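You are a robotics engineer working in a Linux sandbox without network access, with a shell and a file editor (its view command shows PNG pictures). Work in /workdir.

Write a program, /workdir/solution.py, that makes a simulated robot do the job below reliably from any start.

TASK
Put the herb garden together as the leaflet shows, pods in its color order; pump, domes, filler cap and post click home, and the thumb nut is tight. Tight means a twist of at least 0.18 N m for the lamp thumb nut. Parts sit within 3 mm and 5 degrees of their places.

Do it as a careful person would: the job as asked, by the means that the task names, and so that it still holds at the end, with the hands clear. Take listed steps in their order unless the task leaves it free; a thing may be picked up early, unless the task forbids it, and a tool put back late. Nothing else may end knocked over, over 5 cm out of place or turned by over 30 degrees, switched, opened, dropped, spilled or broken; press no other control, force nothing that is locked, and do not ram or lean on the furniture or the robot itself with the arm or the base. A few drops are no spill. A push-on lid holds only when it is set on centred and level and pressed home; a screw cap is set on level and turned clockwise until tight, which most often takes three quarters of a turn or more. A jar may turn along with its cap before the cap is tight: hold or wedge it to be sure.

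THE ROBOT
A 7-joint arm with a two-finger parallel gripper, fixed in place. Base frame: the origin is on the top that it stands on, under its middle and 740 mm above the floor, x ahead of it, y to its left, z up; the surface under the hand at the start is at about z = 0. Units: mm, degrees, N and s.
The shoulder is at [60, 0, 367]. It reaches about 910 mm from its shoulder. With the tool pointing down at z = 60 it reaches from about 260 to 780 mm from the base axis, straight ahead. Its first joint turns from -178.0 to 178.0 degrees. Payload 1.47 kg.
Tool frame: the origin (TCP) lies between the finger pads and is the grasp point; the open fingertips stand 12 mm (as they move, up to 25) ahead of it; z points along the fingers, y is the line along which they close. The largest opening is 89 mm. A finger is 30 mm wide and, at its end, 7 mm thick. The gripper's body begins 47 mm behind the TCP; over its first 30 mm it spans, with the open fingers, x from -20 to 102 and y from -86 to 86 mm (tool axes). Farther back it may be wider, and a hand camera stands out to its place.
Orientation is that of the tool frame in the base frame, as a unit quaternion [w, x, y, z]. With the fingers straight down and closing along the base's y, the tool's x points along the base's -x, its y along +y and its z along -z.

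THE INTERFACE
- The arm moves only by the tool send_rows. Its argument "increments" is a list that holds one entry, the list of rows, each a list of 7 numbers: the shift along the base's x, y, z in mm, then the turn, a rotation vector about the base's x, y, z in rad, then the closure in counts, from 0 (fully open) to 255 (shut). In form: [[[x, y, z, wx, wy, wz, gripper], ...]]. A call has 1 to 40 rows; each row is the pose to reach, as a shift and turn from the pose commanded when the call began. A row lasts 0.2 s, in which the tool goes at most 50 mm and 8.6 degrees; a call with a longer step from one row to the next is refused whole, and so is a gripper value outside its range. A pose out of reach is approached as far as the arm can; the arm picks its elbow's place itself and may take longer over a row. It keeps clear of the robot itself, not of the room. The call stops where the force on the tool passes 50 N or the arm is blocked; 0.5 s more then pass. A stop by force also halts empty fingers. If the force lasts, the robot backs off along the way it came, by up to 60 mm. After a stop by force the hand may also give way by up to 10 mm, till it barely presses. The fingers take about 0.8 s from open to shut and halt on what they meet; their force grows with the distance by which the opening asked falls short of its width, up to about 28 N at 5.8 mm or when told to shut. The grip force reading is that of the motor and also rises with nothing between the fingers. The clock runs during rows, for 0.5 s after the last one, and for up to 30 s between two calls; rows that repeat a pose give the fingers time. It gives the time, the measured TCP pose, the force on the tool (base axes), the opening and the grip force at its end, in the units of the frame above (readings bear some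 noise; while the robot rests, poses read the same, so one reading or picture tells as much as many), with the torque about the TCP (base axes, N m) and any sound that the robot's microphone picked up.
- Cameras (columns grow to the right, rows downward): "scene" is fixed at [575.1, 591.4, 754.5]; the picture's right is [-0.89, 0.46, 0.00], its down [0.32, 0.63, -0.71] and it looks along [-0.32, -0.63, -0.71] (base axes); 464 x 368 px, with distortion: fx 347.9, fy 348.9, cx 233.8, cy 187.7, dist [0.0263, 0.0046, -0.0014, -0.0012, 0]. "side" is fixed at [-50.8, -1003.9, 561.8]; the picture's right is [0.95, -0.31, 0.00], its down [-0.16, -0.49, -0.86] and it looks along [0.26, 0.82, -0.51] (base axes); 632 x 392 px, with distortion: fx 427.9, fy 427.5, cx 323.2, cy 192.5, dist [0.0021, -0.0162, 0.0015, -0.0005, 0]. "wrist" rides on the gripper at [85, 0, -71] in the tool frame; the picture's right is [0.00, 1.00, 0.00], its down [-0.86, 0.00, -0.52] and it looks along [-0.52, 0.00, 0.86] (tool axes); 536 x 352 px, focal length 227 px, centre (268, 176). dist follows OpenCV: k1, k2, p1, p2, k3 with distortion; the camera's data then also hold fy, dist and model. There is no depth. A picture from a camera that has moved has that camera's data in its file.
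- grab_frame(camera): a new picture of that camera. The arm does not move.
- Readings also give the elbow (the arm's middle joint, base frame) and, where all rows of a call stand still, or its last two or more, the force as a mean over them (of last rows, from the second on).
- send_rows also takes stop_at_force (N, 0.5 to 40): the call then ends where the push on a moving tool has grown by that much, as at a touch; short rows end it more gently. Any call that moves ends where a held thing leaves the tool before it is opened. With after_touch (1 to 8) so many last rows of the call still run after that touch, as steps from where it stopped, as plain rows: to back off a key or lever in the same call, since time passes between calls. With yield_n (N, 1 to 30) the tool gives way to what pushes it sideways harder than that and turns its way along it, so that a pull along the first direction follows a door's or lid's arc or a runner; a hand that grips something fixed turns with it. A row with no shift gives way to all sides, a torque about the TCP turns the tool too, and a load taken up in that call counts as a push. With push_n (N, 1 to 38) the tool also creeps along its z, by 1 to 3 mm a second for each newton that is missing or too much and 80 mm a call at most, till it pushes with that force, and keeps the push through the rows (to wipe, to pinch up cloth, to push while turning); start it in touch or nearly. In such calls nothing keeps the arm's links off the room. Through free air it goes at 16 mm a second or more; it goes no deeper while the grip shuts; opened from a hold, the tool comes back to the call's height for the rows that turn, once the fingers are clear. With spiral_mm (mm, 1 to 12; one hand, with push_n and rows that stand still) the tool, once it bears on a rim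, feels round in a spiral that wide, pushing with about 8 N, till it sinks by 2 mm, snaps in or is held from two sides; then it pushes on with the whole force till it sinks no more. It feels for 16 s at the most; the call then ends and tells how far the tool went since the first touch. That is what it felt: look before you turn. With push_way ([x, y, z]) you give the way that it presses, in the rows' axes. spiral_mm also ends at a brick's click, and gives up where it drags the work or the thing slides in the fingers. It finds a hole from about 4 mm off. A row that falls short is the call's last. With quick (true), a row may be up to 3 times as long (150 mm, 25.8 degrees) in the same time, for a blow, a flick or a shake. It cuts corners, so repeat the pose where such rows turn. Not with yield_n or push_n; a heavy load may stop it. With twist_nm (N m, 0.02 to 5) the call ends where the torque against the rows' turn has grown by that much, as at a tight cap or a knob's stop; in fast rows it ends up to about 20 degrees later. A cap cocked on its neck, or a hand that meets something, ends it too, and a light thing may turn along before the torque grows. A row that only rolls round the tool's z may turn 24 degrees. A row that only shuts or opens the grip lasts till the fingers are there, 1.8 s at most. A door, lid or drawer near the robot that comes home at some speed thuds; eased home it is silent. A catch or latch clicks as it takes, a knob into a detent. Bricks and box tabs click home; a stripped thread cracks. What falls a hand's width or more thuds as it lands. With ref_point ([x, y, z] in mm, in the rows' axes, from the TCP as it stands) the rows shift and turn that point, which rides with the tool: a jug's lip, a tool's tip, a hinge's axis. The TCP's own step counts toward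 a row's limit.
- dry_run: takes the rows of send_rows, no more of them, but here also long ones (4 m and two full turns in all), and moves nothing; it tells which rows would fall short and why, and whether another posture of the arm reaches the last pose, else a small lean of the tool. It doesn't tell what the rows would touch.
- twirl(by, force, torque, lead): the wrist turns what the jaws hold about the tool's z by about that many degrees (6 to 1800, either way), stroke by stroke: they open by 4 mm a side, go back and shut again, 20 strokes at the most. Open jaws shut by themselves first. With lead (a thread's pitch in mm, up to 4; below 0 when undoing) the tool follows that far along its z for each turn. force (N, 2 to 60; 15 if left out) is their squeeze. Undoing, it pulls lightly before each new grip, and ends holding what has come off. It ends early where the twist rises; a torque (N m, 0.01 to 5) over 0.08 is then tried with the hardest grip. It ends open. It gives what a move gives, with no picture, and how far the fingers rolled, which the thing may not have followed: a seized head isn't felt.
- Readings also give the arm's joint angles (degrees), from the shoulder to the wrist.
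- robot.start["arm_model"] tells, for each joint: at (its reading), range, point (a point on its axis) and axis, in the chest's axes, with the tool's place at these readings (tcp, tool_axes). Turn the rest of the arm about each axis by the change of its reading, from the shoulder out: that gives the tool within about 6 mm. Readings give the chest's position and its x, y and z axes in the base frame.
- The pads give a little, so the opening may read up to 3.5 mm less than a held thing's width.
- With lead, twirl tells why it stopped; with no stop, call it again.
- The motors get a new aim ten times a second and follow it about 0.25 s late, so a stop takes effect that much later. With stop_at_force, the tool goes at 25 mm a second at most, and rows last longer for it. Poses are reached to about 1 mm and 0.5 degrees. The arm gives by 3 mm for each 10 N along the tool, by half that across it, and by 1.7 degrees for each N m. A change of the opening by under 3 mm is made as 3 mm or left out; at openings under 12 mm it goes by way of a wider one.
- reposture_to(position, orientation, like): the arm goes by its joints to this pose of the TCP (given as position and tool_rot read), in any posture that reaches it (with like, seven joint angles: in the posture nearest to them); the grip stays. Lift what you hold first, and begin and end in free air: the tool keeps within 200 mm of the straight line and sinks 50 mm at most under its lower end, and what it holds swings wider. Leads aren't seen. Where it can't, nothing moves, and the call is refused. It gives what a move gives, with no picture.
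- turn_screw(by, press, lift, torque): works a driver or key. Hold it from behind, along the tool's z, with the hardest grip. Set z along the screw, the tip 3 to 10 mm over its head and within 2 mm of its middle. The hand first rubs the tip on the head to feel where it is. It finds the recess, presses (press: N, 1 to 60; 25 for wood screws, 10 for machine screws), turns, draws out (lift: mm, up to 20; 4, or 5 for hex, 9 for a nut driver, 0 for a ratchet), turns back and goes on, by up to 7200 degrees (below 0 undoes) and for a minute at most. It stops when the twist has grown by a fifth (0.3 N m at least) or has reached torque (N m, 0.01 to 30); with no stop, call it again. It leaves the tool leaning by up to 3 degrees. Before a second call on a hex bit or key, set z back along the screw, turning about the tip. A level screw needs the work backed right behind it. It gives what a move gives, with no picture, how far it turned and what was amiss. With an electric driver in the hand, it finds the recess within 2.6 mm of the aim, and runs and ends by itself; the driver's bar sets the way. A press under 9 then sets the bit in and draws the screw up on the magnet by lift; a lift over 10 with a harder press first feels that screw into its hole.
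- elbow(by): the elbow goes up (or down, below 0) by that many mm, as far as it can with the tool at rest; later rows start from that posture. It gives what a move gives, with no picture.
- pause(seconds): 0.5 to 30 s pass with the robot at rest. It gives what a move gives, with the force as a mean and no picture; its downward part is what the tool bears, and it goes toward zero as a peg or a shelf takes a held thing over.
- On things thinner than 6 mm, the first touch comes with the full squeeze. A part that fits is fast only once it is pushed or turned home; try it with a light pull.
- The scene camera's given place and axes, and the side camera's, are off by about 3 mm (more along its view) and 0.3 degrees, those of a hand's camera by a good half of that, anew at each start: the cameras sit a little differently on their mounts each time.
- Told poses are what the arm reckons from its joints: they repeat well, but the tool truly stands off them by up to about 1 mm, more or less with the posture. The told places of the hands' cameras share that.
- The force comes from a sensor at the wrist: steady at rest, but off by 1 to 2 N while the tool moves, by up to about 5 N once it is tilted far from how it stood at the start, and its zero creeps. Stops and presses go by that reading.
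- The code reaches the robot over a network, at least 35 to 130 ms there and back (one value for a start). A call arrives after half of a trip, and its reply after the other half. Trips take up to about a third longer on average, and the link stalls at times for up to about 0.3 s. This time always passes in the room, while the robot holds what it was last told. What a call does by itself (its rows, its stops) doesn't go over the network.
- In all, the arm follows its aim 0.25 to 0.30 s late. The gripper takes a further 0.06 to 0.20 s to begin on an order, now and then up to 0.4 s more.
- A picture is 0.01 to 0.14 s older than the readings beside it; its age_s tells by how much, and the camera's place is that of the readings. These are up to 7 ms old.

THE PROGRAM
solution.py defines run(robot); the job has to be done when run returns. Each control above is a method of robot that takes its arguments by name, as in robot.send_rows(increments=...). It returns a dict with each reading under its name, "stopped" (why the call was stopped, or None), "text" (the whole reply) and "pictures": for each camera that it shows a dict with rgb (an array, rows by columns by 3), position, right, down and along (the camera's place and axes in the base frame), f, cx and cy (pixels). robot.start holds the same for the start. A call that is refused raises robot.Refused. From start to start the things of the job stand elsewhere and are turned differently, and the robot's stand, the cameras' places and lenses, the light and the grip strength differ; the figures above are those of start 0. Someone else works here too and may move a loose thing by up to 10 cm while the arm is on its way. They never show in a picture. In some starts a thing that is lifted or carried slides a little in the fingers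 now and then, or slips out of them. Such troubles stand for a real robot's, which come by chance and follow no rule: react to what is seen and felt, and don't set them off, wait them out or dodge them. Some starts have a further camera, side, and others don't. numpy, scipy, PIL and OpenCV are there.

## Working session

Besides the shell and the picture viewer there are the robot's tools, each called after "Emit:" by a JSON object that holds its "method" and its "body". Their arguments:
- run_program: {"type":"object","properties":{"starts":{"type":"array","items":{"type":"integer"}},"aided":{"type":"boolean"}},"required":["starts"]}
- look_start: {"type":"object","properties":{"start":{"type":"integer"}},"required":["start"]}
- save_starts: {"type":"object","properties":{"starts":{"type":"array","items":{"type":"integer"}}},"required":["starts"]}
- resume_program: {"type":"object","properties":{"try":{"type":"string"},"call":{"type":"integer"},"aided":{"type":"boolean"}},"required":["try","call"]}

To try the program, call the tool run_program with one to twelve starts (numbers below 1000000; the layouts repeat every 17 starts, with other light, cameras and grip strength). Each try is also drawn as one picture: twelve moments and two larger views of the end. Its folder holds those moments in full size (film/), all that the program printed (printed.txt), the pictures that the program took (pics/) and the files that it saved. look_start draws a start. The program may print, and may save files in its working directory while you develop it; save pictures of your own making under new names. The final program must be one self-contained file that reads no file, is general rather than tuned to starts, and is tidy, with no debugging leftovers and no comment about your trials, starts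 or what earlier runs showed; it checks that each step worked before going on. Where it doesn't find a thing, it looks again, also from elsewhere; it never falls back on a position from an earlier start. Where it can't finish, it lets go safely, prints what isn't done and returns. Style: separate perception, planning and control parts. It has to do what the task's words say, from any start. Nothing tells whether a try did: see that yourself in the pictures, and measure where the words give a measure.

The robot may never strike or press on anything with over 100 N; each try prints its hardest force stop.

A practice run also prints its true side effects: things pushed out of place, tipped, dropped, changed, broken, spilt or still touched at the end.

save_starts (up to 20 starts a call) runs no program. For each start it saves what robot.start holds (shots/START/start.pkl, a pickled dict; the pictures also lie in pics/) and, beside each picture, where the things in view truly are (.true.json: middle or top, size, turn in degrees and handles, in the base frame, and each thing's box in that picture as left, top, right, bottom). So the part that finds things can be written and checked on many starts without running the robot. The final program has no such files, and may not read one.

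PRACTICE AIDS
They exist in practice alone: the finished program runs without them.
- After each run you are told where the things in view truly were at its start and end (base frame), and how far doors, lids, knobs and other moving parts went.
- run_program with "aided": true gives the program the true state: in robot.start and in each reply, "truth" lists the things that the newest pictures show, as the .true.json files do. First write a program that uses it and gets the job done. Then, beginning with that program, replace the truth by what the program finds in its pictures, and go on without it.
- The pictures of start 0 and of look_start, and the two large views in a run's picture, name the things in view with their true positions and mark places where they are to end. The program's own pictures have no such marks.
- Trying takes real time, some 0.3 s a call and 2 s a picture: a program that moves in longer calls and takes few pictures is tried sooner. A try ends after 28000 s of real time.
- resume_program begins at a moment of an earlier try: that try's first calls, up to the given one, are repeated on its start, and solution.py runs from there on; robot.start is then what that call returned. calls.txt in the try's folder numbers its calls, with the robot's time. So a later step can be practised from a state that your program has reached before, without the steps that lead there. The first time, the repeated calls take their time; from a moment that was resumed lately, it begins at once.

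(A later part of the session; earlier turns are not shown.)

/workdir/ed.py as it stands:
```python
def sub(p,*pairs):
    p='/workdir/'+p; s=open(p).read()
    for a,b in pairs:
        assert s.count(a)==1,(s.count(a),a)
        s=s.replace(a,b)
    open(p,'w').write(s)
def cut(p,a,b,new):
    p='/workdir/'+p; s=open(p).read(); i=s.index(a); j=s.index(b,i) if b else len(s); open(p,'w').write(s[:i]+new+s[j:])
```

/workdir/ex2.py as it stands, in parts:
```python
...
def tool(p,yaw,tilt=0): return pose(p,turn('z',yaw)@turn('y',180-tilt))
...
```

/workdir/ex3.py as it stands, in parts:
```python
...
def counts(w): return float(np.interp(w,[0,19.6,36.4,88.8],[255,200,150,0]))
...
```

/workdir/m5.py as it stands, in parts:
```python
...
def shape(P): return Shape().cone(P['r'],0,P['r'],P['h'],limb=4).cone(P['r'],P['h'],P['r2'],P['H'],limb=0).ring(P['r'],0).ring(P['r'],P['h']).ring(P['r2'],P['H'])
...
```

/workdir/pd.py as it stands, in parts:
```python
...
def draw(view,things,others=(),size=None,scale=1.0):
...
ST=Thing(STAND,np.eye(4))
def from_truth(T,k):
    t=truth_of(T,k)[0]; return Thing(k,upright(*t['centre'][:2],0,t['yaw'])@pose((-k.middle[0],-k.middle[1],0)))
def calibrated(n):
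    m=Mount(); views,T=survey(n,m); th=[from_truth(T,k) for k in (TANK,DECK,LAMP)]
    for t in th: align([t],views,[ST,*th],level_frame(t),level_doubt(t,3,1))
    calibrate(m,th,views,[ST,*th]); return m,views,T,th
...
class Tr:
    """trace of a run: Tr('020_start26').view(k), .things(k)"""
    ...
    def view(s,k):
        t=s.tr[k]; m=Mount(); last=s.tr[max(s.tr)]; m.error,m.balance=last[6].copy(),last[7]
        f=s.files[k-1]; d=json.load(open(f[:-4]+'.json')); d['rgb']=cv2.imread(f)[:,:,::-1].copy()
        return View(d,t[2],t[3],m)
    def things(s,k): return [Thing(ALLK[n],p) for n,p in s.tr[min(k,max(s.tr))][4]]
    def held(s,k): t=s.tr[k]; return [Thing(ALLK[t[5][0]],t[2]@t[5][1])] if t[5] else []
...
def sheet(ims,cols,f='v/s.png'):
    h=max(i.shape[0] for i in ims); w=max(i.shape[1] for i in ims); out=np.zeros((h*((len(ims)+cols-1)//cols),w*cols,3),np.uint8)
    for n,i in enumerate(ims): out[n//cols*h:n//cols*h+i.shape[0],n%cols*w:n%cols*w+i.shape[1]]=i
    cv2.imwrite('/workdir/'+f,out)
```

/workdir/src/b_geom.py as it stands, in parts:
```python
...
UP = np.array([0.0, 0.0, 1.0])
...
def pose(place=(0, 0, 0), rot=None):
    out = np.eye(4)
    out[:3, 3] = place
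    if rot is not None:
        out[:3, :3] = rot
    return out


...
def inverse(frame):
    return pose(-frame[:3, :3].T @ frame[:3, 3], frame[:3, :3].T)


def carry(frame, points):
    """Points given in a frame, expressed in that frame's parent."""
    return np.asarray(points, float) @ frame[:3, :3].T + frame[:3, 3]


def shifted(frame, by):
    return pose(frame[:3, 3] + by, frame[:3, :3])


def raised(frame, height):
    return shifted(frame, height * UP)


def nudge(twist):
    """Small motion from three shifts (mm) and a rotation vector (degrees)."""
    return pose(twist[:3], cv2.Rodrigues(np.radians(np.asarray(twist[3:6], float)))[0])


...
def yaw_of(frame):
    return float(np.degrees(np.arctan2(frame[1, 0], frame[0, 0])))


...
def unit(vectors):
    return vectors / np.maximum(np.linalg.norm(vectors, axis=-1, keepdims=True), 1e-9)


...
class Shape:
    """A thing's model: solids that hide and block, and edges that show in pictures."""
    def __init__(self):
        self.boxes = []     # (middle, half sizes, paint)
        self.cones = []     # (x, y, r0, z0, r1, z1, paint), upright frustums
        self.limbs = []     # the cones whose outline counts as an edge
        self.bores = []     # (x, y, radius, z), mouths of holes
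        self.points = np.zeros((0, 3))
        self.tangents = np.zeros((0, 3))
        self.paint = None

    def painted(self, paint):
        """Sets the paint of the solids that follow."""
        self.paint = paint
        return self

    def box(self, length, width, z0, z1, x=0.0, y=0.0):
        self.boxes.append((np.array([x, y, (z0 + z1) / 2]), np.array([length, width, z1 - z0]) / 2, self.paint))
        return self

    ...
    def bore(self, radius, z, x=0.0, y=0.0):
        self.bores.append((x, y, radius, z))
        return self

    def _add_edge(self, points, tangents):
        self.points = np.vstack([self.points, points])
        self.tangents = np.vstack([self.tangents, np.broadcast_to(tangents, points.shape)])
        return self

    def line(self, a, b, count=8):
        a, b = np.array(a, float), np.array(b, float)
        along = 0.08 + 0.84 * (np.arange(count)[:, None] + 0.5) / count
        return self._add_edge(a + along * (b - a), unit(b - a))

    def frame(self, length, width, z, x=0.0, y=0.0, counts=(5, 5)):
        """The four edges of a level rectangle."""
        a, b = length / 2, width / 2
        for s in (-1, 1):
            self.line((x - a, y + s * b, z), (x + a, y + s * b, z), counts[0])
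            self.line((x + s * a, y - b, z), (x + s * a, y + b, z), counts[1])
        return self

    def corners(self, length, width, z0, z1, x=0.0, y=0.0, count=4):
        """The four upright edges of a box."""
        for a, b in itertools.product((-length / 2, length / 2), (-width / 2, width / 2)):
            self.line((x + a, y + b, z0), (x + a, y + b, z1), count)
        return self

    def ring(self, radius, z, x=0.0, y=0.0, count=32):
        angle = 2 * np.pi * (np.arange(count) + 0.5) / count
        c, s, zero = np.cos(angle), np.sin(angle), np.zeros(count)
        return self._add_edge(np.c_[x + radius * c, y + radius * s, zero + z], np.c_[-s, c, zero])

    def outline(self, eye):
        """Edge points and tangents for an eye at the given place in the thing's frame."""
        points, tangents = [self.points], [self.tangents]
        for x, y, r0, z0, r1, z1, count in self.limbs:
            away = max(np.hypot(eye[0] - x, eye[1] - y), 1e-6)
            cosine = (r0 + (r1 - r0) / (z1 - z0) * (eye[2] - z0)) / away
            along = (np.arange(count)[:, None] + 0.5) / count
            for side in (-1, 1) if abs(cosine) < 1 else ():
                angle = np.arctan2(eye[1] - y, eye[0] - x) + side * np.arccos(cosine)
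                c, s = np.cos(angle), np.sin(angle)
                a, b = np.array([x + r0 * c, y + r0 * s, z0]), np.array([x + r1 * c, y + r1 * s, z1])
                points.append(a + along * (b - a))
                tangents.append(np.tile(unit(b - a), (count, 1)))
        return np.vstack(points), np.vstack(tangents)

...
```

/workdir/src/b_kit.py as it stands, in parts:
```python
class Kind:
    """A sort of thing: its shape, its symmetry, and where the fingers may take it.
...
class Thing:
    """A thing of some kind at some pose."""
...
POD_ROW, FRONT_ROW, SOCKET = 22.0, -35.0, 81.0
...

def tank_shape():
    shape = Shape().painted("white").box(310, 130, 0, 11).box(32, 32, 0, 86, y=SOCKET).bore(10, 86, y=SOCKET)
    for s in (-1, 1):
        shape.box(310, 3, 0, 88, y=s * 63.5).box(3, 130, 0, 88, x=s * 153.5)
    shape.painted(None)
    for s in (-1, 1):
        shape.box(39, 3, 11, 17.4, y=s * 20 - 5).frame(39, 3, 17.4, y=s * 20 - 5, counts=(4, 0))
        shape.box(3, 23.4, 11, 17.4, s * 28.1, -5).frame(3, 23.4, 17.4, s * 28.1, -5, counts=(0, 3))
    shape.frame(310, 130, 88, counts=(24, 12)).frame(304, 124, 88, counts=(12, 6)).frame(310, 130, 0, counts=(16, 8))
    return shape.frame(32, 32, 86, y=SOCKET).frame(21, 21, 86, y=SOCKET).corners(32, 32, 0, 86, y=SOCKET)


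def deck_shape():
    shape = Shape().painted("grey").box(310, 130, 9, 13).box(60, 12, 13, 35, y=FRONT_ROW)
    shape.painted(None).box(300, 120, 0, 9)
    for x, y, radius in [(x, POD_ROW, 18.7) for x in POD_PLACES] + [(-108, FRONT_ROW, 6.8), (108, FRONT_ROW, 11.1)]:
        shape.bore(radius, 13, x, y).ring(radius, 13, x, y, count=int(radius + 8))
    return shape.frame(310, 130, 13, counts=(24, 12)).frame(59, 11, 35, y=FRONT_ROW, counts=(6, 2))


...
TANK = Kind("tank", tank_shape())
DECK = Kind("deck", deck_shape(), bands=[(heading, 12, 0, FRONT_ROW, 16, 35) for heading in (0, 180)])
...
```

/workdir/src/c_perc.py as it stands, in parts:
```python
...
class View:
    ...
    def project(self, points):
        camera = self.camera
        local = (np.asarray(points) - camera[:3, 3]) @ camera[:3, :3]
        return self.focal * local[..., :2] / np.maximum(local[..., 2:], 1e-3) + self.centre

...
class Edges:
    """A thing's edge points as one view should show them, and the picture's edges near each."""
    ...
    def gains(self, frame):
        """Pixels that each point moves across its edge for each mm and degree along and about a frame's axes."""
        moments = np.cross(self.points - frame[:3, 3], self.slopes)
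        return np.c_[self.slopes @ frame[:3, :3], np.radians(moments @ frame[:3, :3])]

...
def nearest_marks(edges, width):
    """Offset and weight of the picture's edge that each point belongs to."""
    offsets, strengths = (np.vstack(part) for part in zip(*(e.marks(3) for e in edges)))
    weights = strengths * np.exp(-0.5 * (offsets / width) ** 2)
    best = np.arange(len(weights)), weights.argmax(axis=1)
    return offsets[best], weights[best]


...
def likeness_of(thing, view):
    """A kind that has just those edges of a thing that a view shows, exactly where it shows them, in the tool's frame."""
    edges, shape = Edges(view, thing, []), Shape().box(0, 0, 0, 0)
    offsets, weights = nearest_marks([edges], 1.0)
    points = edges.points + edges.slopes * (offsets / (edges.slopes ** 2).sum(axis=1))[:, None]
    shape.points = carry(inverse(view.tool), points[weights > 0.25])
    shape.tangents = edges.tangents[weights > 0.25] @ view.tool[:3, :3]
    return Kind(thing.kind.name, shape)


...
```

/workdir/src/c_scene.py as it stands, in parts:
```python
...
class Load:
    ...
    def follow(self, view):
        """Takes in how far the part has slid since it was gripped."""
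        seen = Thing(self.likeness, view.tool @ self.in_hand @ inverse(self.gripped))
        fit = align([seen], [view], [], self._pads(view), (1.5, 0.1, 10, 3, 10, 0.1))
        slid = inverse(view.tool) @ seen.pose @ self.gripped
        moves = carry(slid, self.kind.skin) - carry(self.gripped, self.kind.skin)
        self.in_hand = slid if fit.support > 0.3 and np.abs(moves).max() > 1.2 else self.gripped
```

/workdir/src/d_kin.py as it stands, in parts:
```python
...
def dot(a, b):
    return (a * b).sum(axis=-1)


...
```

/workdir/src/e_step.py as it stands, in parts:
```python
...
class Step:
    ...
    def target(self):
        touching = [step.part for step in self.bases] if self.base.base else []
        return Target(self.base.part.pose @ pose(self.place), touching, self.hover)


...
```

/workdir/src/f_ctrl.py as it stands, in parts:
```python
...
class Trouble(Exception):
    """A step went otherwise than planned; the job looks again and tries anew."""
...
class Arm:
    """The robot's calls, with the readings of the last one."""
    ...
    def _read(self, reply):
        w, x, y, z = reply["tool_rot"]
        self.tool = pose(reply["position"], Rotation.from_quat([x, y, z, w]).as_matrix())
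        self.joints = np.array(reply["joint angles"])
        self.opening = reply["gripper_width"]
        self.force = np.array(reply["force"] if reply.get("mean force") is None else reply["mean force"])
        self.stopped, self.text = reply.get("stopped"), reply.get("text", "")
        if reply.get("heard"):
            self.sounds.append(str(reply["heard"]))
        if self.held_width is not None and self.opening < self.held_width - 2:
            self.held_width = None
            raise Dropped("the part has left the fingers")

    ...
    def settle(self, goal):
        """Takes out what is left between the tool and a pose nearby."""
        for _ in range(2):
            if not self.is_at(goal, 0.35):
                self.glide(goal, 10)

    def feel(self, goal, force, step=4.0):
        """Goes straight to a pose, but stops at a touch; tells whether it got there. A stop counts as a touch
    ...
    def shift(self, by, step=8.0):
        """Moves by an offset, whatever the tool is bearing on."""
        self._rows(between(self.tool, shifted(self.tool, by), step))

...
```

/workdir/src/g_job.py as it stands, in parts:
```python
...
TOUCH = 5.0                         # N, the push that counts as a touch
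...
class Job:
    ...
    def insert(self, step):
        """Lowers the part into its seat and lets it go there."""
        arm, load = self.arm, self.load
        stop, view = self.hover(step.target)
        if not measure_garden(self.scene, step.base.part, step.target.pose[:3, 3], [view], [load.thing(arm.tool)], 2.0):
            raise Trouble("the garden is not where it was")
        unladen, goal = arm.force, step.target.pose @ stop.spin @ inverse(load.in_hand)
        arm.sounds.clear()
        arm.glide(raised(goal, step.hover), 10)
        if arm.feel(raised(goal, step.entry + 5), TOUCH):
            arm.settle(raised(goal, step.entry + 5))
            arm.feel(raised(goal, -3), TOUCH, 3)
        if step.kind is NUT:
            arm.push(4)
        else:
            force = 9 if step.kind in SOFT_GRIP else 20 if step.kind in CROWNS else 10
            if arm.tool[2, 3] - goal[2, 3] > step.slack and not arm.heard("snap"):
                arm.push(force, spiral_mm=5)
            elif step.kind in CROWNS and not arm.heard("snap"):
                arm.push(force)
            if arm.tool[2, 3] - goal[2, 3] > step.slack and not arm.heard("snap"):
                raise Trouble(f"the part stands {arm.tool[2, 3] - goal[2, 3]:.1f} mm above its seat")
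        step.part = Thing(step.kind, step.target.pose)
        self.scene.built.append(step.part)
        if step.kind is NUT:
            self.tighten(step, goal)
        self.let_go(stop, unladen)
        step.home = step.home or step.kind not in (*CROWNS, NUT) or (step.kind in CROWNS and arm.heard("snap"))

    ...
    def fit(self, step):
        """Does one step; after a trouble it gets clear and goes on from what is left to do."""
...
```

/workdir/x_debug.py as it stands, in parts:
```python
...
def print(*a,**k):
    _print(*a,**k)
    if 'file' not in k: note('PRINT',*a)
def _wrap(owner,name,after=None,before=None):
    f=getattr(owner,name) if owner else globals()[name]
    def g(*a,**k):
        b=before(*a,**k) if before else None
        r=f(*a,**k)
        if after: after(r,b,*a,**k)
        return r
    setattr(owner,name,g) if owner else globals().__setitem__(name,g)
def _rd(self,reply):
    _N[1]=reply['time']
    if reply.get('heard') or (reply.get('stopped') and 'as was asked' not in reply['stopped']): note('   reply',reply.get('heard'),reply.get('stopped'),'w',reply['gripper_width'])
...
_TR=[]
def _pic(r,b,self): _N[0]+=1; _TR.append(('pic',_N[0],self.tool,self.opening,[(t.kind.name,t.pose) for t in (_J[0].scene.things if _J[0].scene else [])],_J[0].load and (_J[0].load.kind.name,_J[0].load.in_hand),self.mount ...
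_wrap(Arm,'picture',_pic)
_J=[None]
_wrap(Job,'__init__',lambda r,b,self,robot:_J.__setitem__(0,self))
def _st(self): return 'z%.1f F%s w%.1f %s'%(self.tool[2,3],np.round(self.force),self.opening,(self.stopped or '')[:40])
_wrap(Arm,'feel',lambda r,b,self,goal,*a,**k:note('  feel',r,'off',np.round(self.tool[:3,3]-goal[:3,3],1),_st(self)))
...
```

View /workdir/v/s.png

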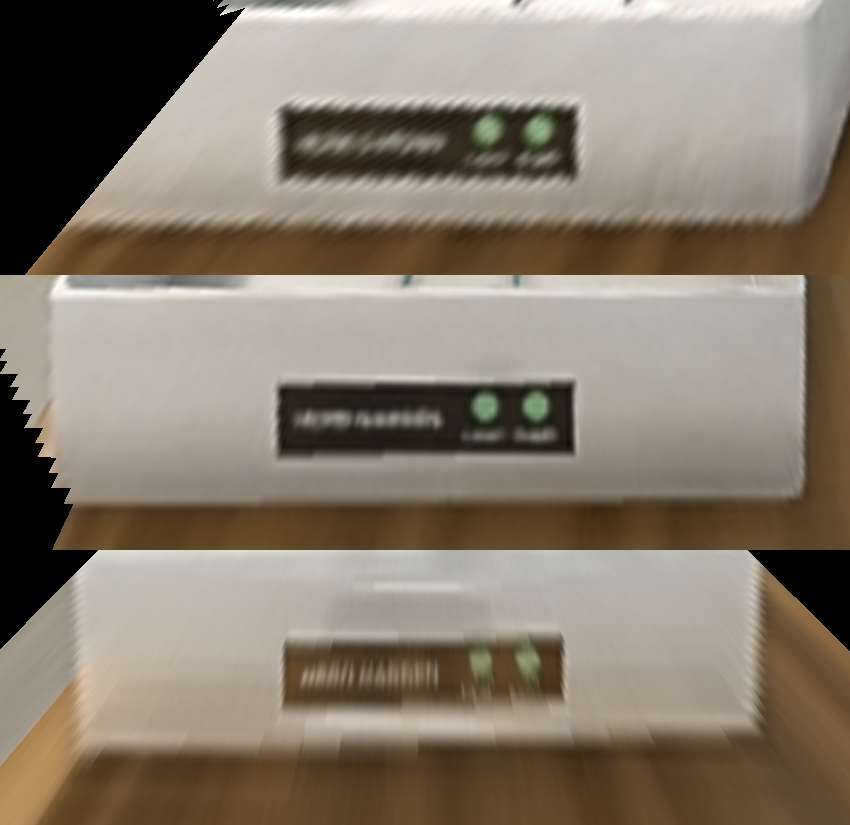

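```bash
cd /workdir && cp -r src old/src_ctx5 && python3 - <<'E'
from ed import sub,cut
sub('src/b_geom.py',
("""        self.tangents = np.zeros((0, 3))
        self.paint""","""        self.tangents = np.zeros((0, 3))
        self.backs = np.zeros((0, 3))   # an edge shows only while the face with this normal is turned away
        self.paint"""),
("""    def _add_edge(self, points, tangents):
        self.points = np.vstack([self.points, points])
        self.tangents = np.vstack([self.tangents, np.broadcast_to(tangents, points.shape)])
        return self

    def line(self, a, b, count=8):
        a, b = np.array(a, float), np.array(b, float)
        along = 0.08 + 0.84 * (np.arange(count)[:, None] + 0.5) / count
        return self._add_edge(a + along * (b - a), unit(b - a))

    def frame(self, length, width, z, x=0.0, y=0.0, counts=(5, 5)):
        \"\"\"The four edges of a level rectangle.\"\"\"
        a, b = length / 2, width / 2
        for s in (-1, 1):
            self.line((x - a, y + s * b, z), (x + a, y + s * b, z), counts[0])
            self.line((x + s * a, y - b, z), (x + s * a, y + b, z), counts[1])
        return self
""","""    def edge(self, points, tangents, back=(0, 0, 0)):
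        self.points = np.vstack([self.points, points])
        self.tangents = np.vstack([self.tangents, np.broadcast_to(tangents, points.shape)])
        self.backs = np.vstack([self.backs, np.broadcast_to(back, points.shape)])
        return self

    def line(self, a, b, count=8, back=(0, 0, 0)):
        a, b = np.array(a, float), np.array(b, float)
        along = 0.08 + 0.84 * (np.arange(count)[:, None] + 0.5) / count
        return self.edge(a + along * (b - a), unit(b - a), back)

    def frame(self, length, width, z, x=0.0, y=0.0, counts=(5, 5), contour=0):
        \"\"\"The four edges of a level rectangle. With a contour of 1 (a top's rim) or -1 (a hollow's rim) they
        count only where they stand against what is behind them.\"\"\"
        a, b = length / 2, width / 2
        for s in (-1, 1):
            self.line((x - a, y + s * b, z), (x + a, y + s * b, z), counts[0], (0, s * contour, 0))
            self.line((x + s * a, y - b, z), (x + s * a, y + b, z), counts[1], (s * contour, 0, 0))
        return self
"""),
("return self._add_edge(np.c_[x + radius","return self.edge(np.c_[x + radius"),
("        points, tangents = [self.points], [self.tangents]\n","        showing = ((eye - self.points) * self.backs).sum(axis=1) <= 0\n        points, tangents = [self.points[showing]], [self.tangents[showing]]\n"))
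sub('src/c_perc.py',("""    shape.points = carry(inverse(view.tool), points[weights > 0.25])
    shape.tangents = edges.tangents[weights > 0.25] @ view.tool[:3, :3]
""","""    shape.edge(carry(inverse(view.tool), points[weights > 0.25]), edges.tangents[weights > 0.25] @ view.tool[:3, :3])
"""))
E
cat > pf.py <<'E'
"""fit shape parameters: pfit(builder, params(dict), free names, groups=[(views, pose, others)], dofs)"""
def pfit(build,P,free,groups,dofs=(0,1,5),widths=(2,1.2,.8,.6,.6),per_view=0.0,verbose=True):
    P=dict(P); poses=[g[1].copy() for g in groups]; nf=len(free); nd=len(dofs)
    for w in widths:
        K=Kind('k',build(P)); Ks=[build({**P,n:P[n]+.01}) for n in free]
        N=nf+nd*len(groups); A=np.eye(N)*1e-2; b=np.zeros(N); sup=[]
        for gi,(views,_,others) in enumerate(groups):
            th=Thing(K,poses[gi])
            for v in views:
                e=Edges(v,th,others)
                if len(e.points)<4: continue
                eye=carry(inverse(th.pose),v.eye); p0=K.shape.outline(eye)[0]; loc=carry(inverse(th.pose),e.points)
                idx=np.linalg.norm(loc[:,None]-p0[None],axis=2).argmin(1)
                G=np.zeros((len(idx),N))
                for j,S in enumerate(Ks):
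                    p1=S.outline(eye)[0]
                    if len(p1)==len(p0): G[:,j]=(((p1-p0)[idx]/.01)@th.pose[:3,:3].T*e.slopes).sum(1)
                G[:,nf+nd*gi:nf+nd*gi+nd]=e.gains(pose(th.middle))[:,dofs]
                o,wt=nearest_marks([e],w); sup.append(wt)
                A+=G.T@(G*wt[:,None]); b+=G.T@(wt*o)
        s=np.linalg.solve(A,b)
        for j,n in enumerate(free): P[n]+=s[j]
        for gi in range(len(groups)):
            t=np.zeros(6); t[list(dofs)]=s[nf+nd*gi:nf+nd*gi+nd]; f=pose(carry(poses[gi],K.middle)); poses[gi]=f@nudge(t)@inverse(f)@poses[gi]
    sd=.5*np.sqrt(np.diag(np.linalg.inv(A)))
    if verbose: print('support %.2f'%np.concatenate(sup).mean(),' '.join('%s=%.2f(%.2f)'%(n,P[n],sd[j]) for j,n in enumerate(free)))
    return P,poses
E
cat > q2.py <<'E'
exec(open('/workdir/pd.py').read()); exec(open('pf.py').read())
def build(p):
    s=Shape().box(p['fL']-1,p['fW']-1,0,11).box(31,31,0,85,y=p['sy'])
    for k in (-1,1): s.box(300,1,3,p['z']-1,y=k*63.5).box(1,120,3,p['z']-1,x=k*153.5)
    for k in (-1,1):
        s.frame(p['rl'],p['rw'],p['rz'],y=k*p['ry']+p['cy'],counts=(5,0),contour=1).frame(p['rw'],p['rs'],p['rz'],k*p['rx'],p['cy'],counts=(0,4),contour=1)
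        s.frame(p['rl'],p['rw'],11,y=k*p['ry']+p['cy'],counts=(5,0),contour=-1).frame(p['rw'],p['rs'],11,k*p['rx'],p['cy'],counts=(0,4),contour=-1)
    s.frame(p['L'],p['W'],p['z'],counts=(24,12),contour=1).frame(p['iL'],p['iW'],p['z'],counts=(24,12),contour=-1).frame(p['fL'],p['fW'],p['fz'],counts=(16,8),contour=-1)
    s.frame(p['so'],p['so'],p['sz'],y=p['sy'],contour=1).frame(p['si'],p['si'],p['sz'],y=p['sy'])
    for x in ('x0','x1'): s.line((p[x],-65.3,p['z0']),(p[x],-65.3,p['z1']),5)
    for z in ('z0','z1'): s.line((p['x0'],-65.3,p[z]),(p['x1'],-65.3,p[z]),10)
    return s
P=dict(L=310,W=130,z=88,iL=304,iW=124,fL=308,fW=128,fz=0,sy=81,so=32,si=21,sz=86,x0=-60,x1=60,z0=28,z1=57,rl=39,rw=3,rz=17.4,ry=20,rx=28.1,cy=-5,rs=23.4)
groups=[];TK=[]
for n in (17,18,20,21,22,25,26,27,32):
    m,views,T,th=calibrated(n); tk=from_truth(T,TANK); TK.append(tk.pose); groups.append((views,tk.pose,[ST]))
    print(n,(inverse(tk.pose)@th[0].pose)[:2,3],m.error)
for r,k in (('021_start26',20),('021_start32',None),('020_start26',None),('020_start32',None)):
    T=Tr(r); k=[k for k in T.tr if T.tr[k][5] and T.tr[k][5][0]=='pump'][-1]; t=[t for t in T.things(k+1) if t.kind is TANK][0]
    groups.append(([T.view(k)],t.pose,T.held(k))); TK.append(t.pose)
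P,poses=pfit(build,P,['L','W','z','iL','iW','fL','fW','sy','so','si','sz','x0','x1','z0','z1','rw','rz','ry','rx','cy'],groups)
for a,b in zip(TK,poses): print((inverse(a)@b)[:2,3],'%.2f'%yaw_of(inverse(a)@b))
pickle.dump((P,poses),open('q2.pkl','wb'))
K=Kind('k',build(P)); sheet([draw(groups[i][0][0],[Thing(K,poses[i])],groups[i][2],scale=1.8) for i in (9,10)],1)
E
python3 q2.py
```

```text
17 [-0.63 -1.41] [ 1.02  1.33  2.93 -0.08 -0.2  -0.06]
18 [ 0.03 -0.62] [ 0.91 -0.91 -2.7   0.17 -0.1  -0.06]
20 [ 0.07 -1.36] [-0.67  0.99 -3.62 -0.01  0.06 -0.03]
21 [0.39 0.48] [ 0.4   0.12 -1.81 -0.01 -0.11  0.14]
22 [-0.21  0.31] [ 1.23  0.02  1.84 -0.05  0.11 -0.14]
25 [-0.39  0.15] [ 0.51 -0.3  -2.   -0.2   0.12 -0.01]
26 [-1.11  1.96] [ 0.04 -0.59 -0.82 -0.09  0.15  0.01]
27 [-0.   -0.74] [-1.77  0.4  -1.11  0.13 -0.12 -0.14]
32 [ 1.03 -0.83] [ 1.6  -0.12 -1.42 -0.08 -0.06  0.02]
support 0.83 L=310.21(0.08) W=130.22(0.06) z=87.25(0.04) iL=301.95(0.07) iW=122.14(0.05) fL=299.00(0.88) fW=125.57(0.10) sy=81.13(0.03) so=31.93(0.06) si=20.59(0.04) sz=85.89(0.05) x0=-59.77(0.12) x1=59.55(0.12) z0=25.72(0.11) z1=54.42(0.10) rw=2.73(0.05) rz=15.85(0.08) ry=20.12(0.03) rx=28.02(0.03) cy=-4.94(0.03)
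[-0.61 -1.5 ] -0.27
[-0.07 -0.68] -0.26
[-0.05 -1.35] 0.19
[0.27 0.35] -0.21
[-0.47  0.23] 0.12
[-0.49  0.17] -0.01
[-0.85  1.91] 0.14
[ 0.02 -0.83] 0.13
[ 1.12 -0.96] -0.05
[ 0.56 -0.42] 0.08
[-0.32 -0.16] -0.11
[-0.46  0.09] -0.29
[-0.27 -0.55] -0.02
```

```bash
cd /workdir && grep -h -E "plan|slide|feel|push|PRINT|reply" runs/021_start32/log.txt | cut -c13-120 | grep -v "feel True" | head -90
```

```text
plan pump ('1.1 tilt 0 at', [182.0, -527.0], '')
   reply None stopped in row 5: the held thing left the tool; the commanded pose is now the measured one w 1
PRINT pump: the part has left the fingers
plan pump ('1.2 tilt 0 at', [179.0, -525.0], '')
  slide [0. 0. 0.] [0. 0. 0.] s0.84 n32
   reply snap stopped in row 5: the force on the tool changed by as much as was asked; the commanded pose no
  feel False off [-0.4  0.3  2.6] z50.2 F[-0.  2.  0.] w51.9 stopped in row 2: the force on the tool 
plan deck ('1.4 tilt 12 at', [290.0, 65.0], '')
  slide [0. 0. 0.] [0. 0. 0.] s0.78 n105
  feel False off [-0.3  0.5  2.9] z122.5 F[ 2.  1. -1.] w11.9 stopped in row 3: the force on the tool 
plan basket 1 ('0.9 tilt 12 at', [-16.0, -479.0], '')
  slide [0. 0. 0.] [0. 0. 0.] s0.55 n90
  feel False off [ 1. -0.  2.] z122.7 F[0. 0. 0.] w38.3 stopped in row 2: the force on the tool 
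plan basket 2 ('0.6 tilt 0 at', [109.0, -551.0], '')
  slide [0. 0. 0.] [0. 0. 0.] s0.76 n90
  feel False off [ 0.1 -0.1  2.1] z120.0 F[ 0.  0. -0.] w39.1 stopped in row 2: the force on the tool 
plan basket 3 ('0.7 tilt 0 at', [-30.0, -286.0], '')
  slide [-1.4 -0.5 -0.4] [-1.4  0.7 -0. ] s0.47 n83
  feel False off [-0.1  0.1  2.7] z120.9 F[ 1.  1. -0.] w40.0 stopped in row 2: the force on the tool 
plan basket 4 ('1.3 tilt 12 at', [535.0, -591.0], '')
  slide [0. 0. 0.] [0. 0. 0.] s0.74 n72
plan green pod ('1.7 tilt 32 at', [370.0, -746.0], 'stage')
  slide [0. 0. 0.] [0. 0. 0.] s0.89 n61
  feel False off [0.3 0.4 5.4] z74.9 F[0. 0. 0.] w29.3 stopped in row 2: the force on the tool 
plan green pod ('0.9 tilt 12 at', [85.0, -446.0], '')
  slide [0. 0. 0.] [0. 0. 0.] s0.77 n64
  feel False off [-0.   0.   2.7] z134.8 F[ 0.  1. -0.] w29.3 stopped in row 2: the force on the tool 
plan purple pod ('1.2 tilt 12 at', [278.0, -725.0], '')
  slide [0. 0. 0.] [0. 0. 0.] s0.81 n62
  feel False off [ 0.5 -0.2  2.6] z134.3 F[-0.  1.  1.] w29.9 stopped in row 2: the force on the tool 
plan yellow pod ('0.7 tilt 12 at', [450.0, -604.0], '')
  slide [-1.2 -1.2  0.8] [-0.9  0.8  0. ] s0.69 n67
  feel False off [ 0.5 -0.4  3. ] z134.7 F[ 0.  1. -0.] w29.6 stopped in row 2: the force on the tool 
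plan red pod ('0.1 tilt 0 at', [237.0, -459.0], '')
  slide [0. 0. 0.] [0. 0. 0.] s0.79 n63
  feel False off [ 0.  -0.1  2.9] z133.2 F[-0.  1. -0.] w29.3 stopped in row 2: the force on the tool 
plan dome 1 ('0.8 tilt 12 at', [337.0, 289.0], '')
   reply thud the held thing left the tool; the commanded pose is now the measured one w 42.3
PRINT dome 1: the part has left the fingers
plan dome 1 ('0.8 tilt 12 at', [424.0, 317.0], '')
  slide [-2.   0.7 -0.4] [0.9 4.6 0. ] s0.61 n21
  feel False off [-0.  -0.3 12.2] z133.7 F[ 0.  1. -0.] w46.4 stopped in row 2: the force on the tool 
   reply None stopped in row 8: it sank and bears again, or is held from two sides; the commanded pose is no
  push 9 {'spiral_mm': 5} moved [ -0.4   2.7 -10.3] z123.4 F[-1.  1.  6.] w46.1 stopped in row 8: it sank an
  feel False off [ 0.8 -0.5  5. ] z161.6 F[ 0.  0. -0.] w0.0 stopped in row 3: the force on the tool 
   reply snap None w 0.0
  push 24 {} moved [ 1.4 -0.4 -1.5] z160.1 F[-7.  2. 22.] w0.0 
plan dome 2 ('0.6 tilt 12 at', [356.0, 203.0], '')
plan dome 2 ('0.6 tilt 12 at', [401.0, 129.0], '')
  slide [0. 0. 0.] [0. 0. 0.] s0.90 n22
  feel False off [0.4 0.8 3.9] z124.7 F[-0.  1.  0.] w46.7 stopped in row 3: the force on the tool 
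  push 9 {} moved [ 0.5 -0.1 -0.1] z124.6 F[-2.  3.  9.] w46.7 
  feel False off [ 0.9 -0.6  4.7] z159.0 F[-0.  1. -0.] w0.0 stopped in row 3: the force on the tool 
   reply snap None w 0.0
  push 24 {} moved [ 1.2  0.2 -1.1] z157.9 F[-6.  6. 22.] w0.0 
plan dome 3 ('0.7 tilt 12 at', [208.0, 252.0], '')
  slide [-1.3 -0.7 -4. ] [-2.4  4.3  0. ] s0.65 n21
  feel False off [ 0.2  0.2 11.7] z136.7 F[ 0.  1. -2.] w45.2 stopped in row 3: the force on the tool 
   reply None stopped in row 8: it sank and bears again, or is held from two sides; the commanded pose is no
  push 9 {'spiral_mm': 5} moved [ 1.9  1.9 -8.7] z128.0 F[-1.  2.  6.] w45.2 stopped in row 8: it sank and b
  feel False off [-0.1 -0.4  4.8] z159.1 F[-0.  1. -0.] w0.0 stopped in row 3: the force on the tool 
   reply snap None w 0.0
  push 24 {} moved [ 0.3 -0.8 -1.3] z157.8 F[-7.  6. 22.] w0.0 
plan dome 4 ('0.9 tilt 22 at', [357.0, -107.0], '')
plan dome 4 ('1.0 tilt 22 at', [354.0, -106.0], '')
plan dome 4 ('1.2 tilt 12 at', [348.0, -101.0], '')
  slide [-1.3  2.6  0.2] [ 9.2  4.4 -0. ] s0.39 n8
PRINT dome 4: the part has left the fingers
plan dome 4 ('0.1 tilt 0 at', [278.0, -489.0], '')
  slide [-1.3  0.1 -0.2] [-1.8  2.7  0. ] s0.73 n18
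  feel False off [-0.4 -0.5 25. ] z147.3 F[ 0.  1. -1.] w44.1 stopped in row 4: the force on the tool 
   reply None stopped in row 8: it sank and bears again, or is held from two sides; the commanded pose is no
  push 9 {'spiral_mm': 5} moved [-0.8 -1.5 -5.7] z141.6 F[0. 1. 6.] w44.1 stopped in row 8: it sank and bear
PRINT dome 4: the part stands 16.3 mm above its seat
  slide [-1.7 -3.9  2.4] [-3.6  1.2  0.4] s0.62 n19
  feel False off [ 0.3 -0.9 21.2] z141.1 F[1. 1. 0.] w44.1 stopped in row 3: the force on the tool 
  push 9 {'spiral_mm': 5} moved [ 2.4 -6.1 -5.4] z135.7 F[0. 1. 6.] w44.4 
PRINT dome 4: the part stands 12.8 mm above its seat
  slide [-1.7 -3.9  7.5] [-2.3  0.5  0.1] s0.70 n19
  feel False off [ 1.7 -0.4 21.8] z136.2 F[ 0.  1. -0.] w44.1 stopped in row 3: the force on the tool 
  push 9 {'spiral_mm': 5} moved [-1.7 -0.5 -6. ] z130.2 F[1. 1. 6.] w44.1 
PRINT dome 4: the part stands 12.8 mm above its seat
PRINT dome 4: the part cannot be set down in this grip
PRINT dome 4: the part cannot be set down in this grip
PRINT Not done: dome 4, gauge, filler cap, post, lamp, thumb nut
```

```bash
cd /workdir && python3 - <<'E'
from ed import sub,cut
cut('src/b_kit.py','def tank_shape','def deck_shape','''def tank_shape():
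    shape = Shape().painted("white").box(307, 126, 0, 11).box(32, 32, 0, 86, y=SOCKET).bore(10, 86, y=SOCKET)
    for s in (-1, 1):
        shape.box(309, 4, 3, 87.3, y=s * 63).box(4, 129, 3, 87.3, x=s * 153)
    shape.painted(None)
    for s in (-1, 1):
        for length, width, x, y, counts in ((39, 2.8, 0, s * 20.1 - 5, (5, 0)), (2.8, 23.4, s * 28, -5, (0, 4))):
            shape.box(length, width, 11, 15.9, x, y).frame(length, width, 15.9, x, y, counts, contour=1)
            shape.frame(length, width, 11, x, y, counts, contour=-1)
        shape.line((s * 59.7, -65.3, 25.7), (s * 59.7, -65.3, 54.4), 5)
        shape.line((-60, -65.3, 40 + s * 14.4), (60, -65.3, 40 + s * 14.4), 10)
    shape.frame(310.2, 130.2, 87.3, counts=(24, 12), contour=1).frame(302, 122.1, 87.3, counts=(24, 12), contour=-1)
    shape.frame(306, 125.6, 0, counts=(12, 0), contour=-1).corners(32, 32, 0, 86, y=SOCKET)
    return shape.frame(32, 32, 86, y=SOCKET, contour=1).frame(20.6, 20.6, 86, y=SOCKET)


''')
sub('src/c_scene.py',("""        slid = inverse(view.tool) @ seen.pose @ self.gripped
        moves = carry(slid, self.kind.skin) - carry(self.gripped, self.kind.skin)
        self.in_hand = slid if fit.support > 0.3 and np.abs(moves).max() > 1.2 else self.gripped
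""","""        edges = Edges(view, Thing(self.likeness, view.tool), [])
        pixels = view.project(carry(seen.pose @ inverse(view.tool), edges.points)) - edges.pixels
        evident = fit.support > 0.3 and np.sqrt(np.mean(dot(pixels, edges.normals) ** 2)) > 0.7
        self.in_hand = inverse(view.tool) @ seen.pose @ self.gripped if evident else self.gripped
"""))
sub('src/f_ctrl.py',("        self.stopped, self.text","        self.torque = np.array(reply[\"torque\"])\n        self.stopped, self.text"))
sub('src/g_job.py',("""        else:
            force = 9""","""        elif step.kind is DECK:
            for offset in ((0, -1.5, 0), (0, 1.5, 0), (-1.5, 0, 0), (1.5, 0, 0), (0, -3, 0), (0, 3, 0), None):
                if arm.tool[2, 3] - goal[2, 3] < 1.5:
                    break
                if offset is None:
                    raise Trouble("the deck does not go into the tank")
                aim = shifted(goal, step.target.pose[:3, :3] @ offset)
                arm.shift(10 * UP)
                arm.settle(raised(aim, step.entry + 3))
                arm.feel(raised(aim, -3), TOUCH, 3)
        else:
            force = 9"""))
sub('x_debug.py',("def _rd(self,reply):\n","_TRUTH=[None]\ndef _rd(self,reply):\n"),
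("self.mount.error,self.mount.balance))","self.mount.error,self.mount.balance,_TRUTH[0]))"),
("_wrap(Arm,'picture',_pic)","""def _picture(self):
    r=self.robot.grab_frame(camera='wrist'); _TRUTH[0]=r.get('truth'); return r['pictures']['wrist'],self.tool,self.opening
Arm.picture=_picture
_wrap(Arm,'picture',_pic)"""),
("return 'z%.1f F%s w%.1f %s'%(self.tool[2,3],np.round(self.force),self.opening,(self.stopped or '')[:40])","return 'z%.1f F%s T%s w%.1f %s'%(self.tool[2,3],np.round(self.force),np.round(self.torque*100),self.opening,(self.stopped or '')[16:34])"))
E
python3 build.py x_debug.py && python3 p1.py 9 2>&1 | tail -3
```

```text
2232 lines
9 22 bask:1.6/22
```

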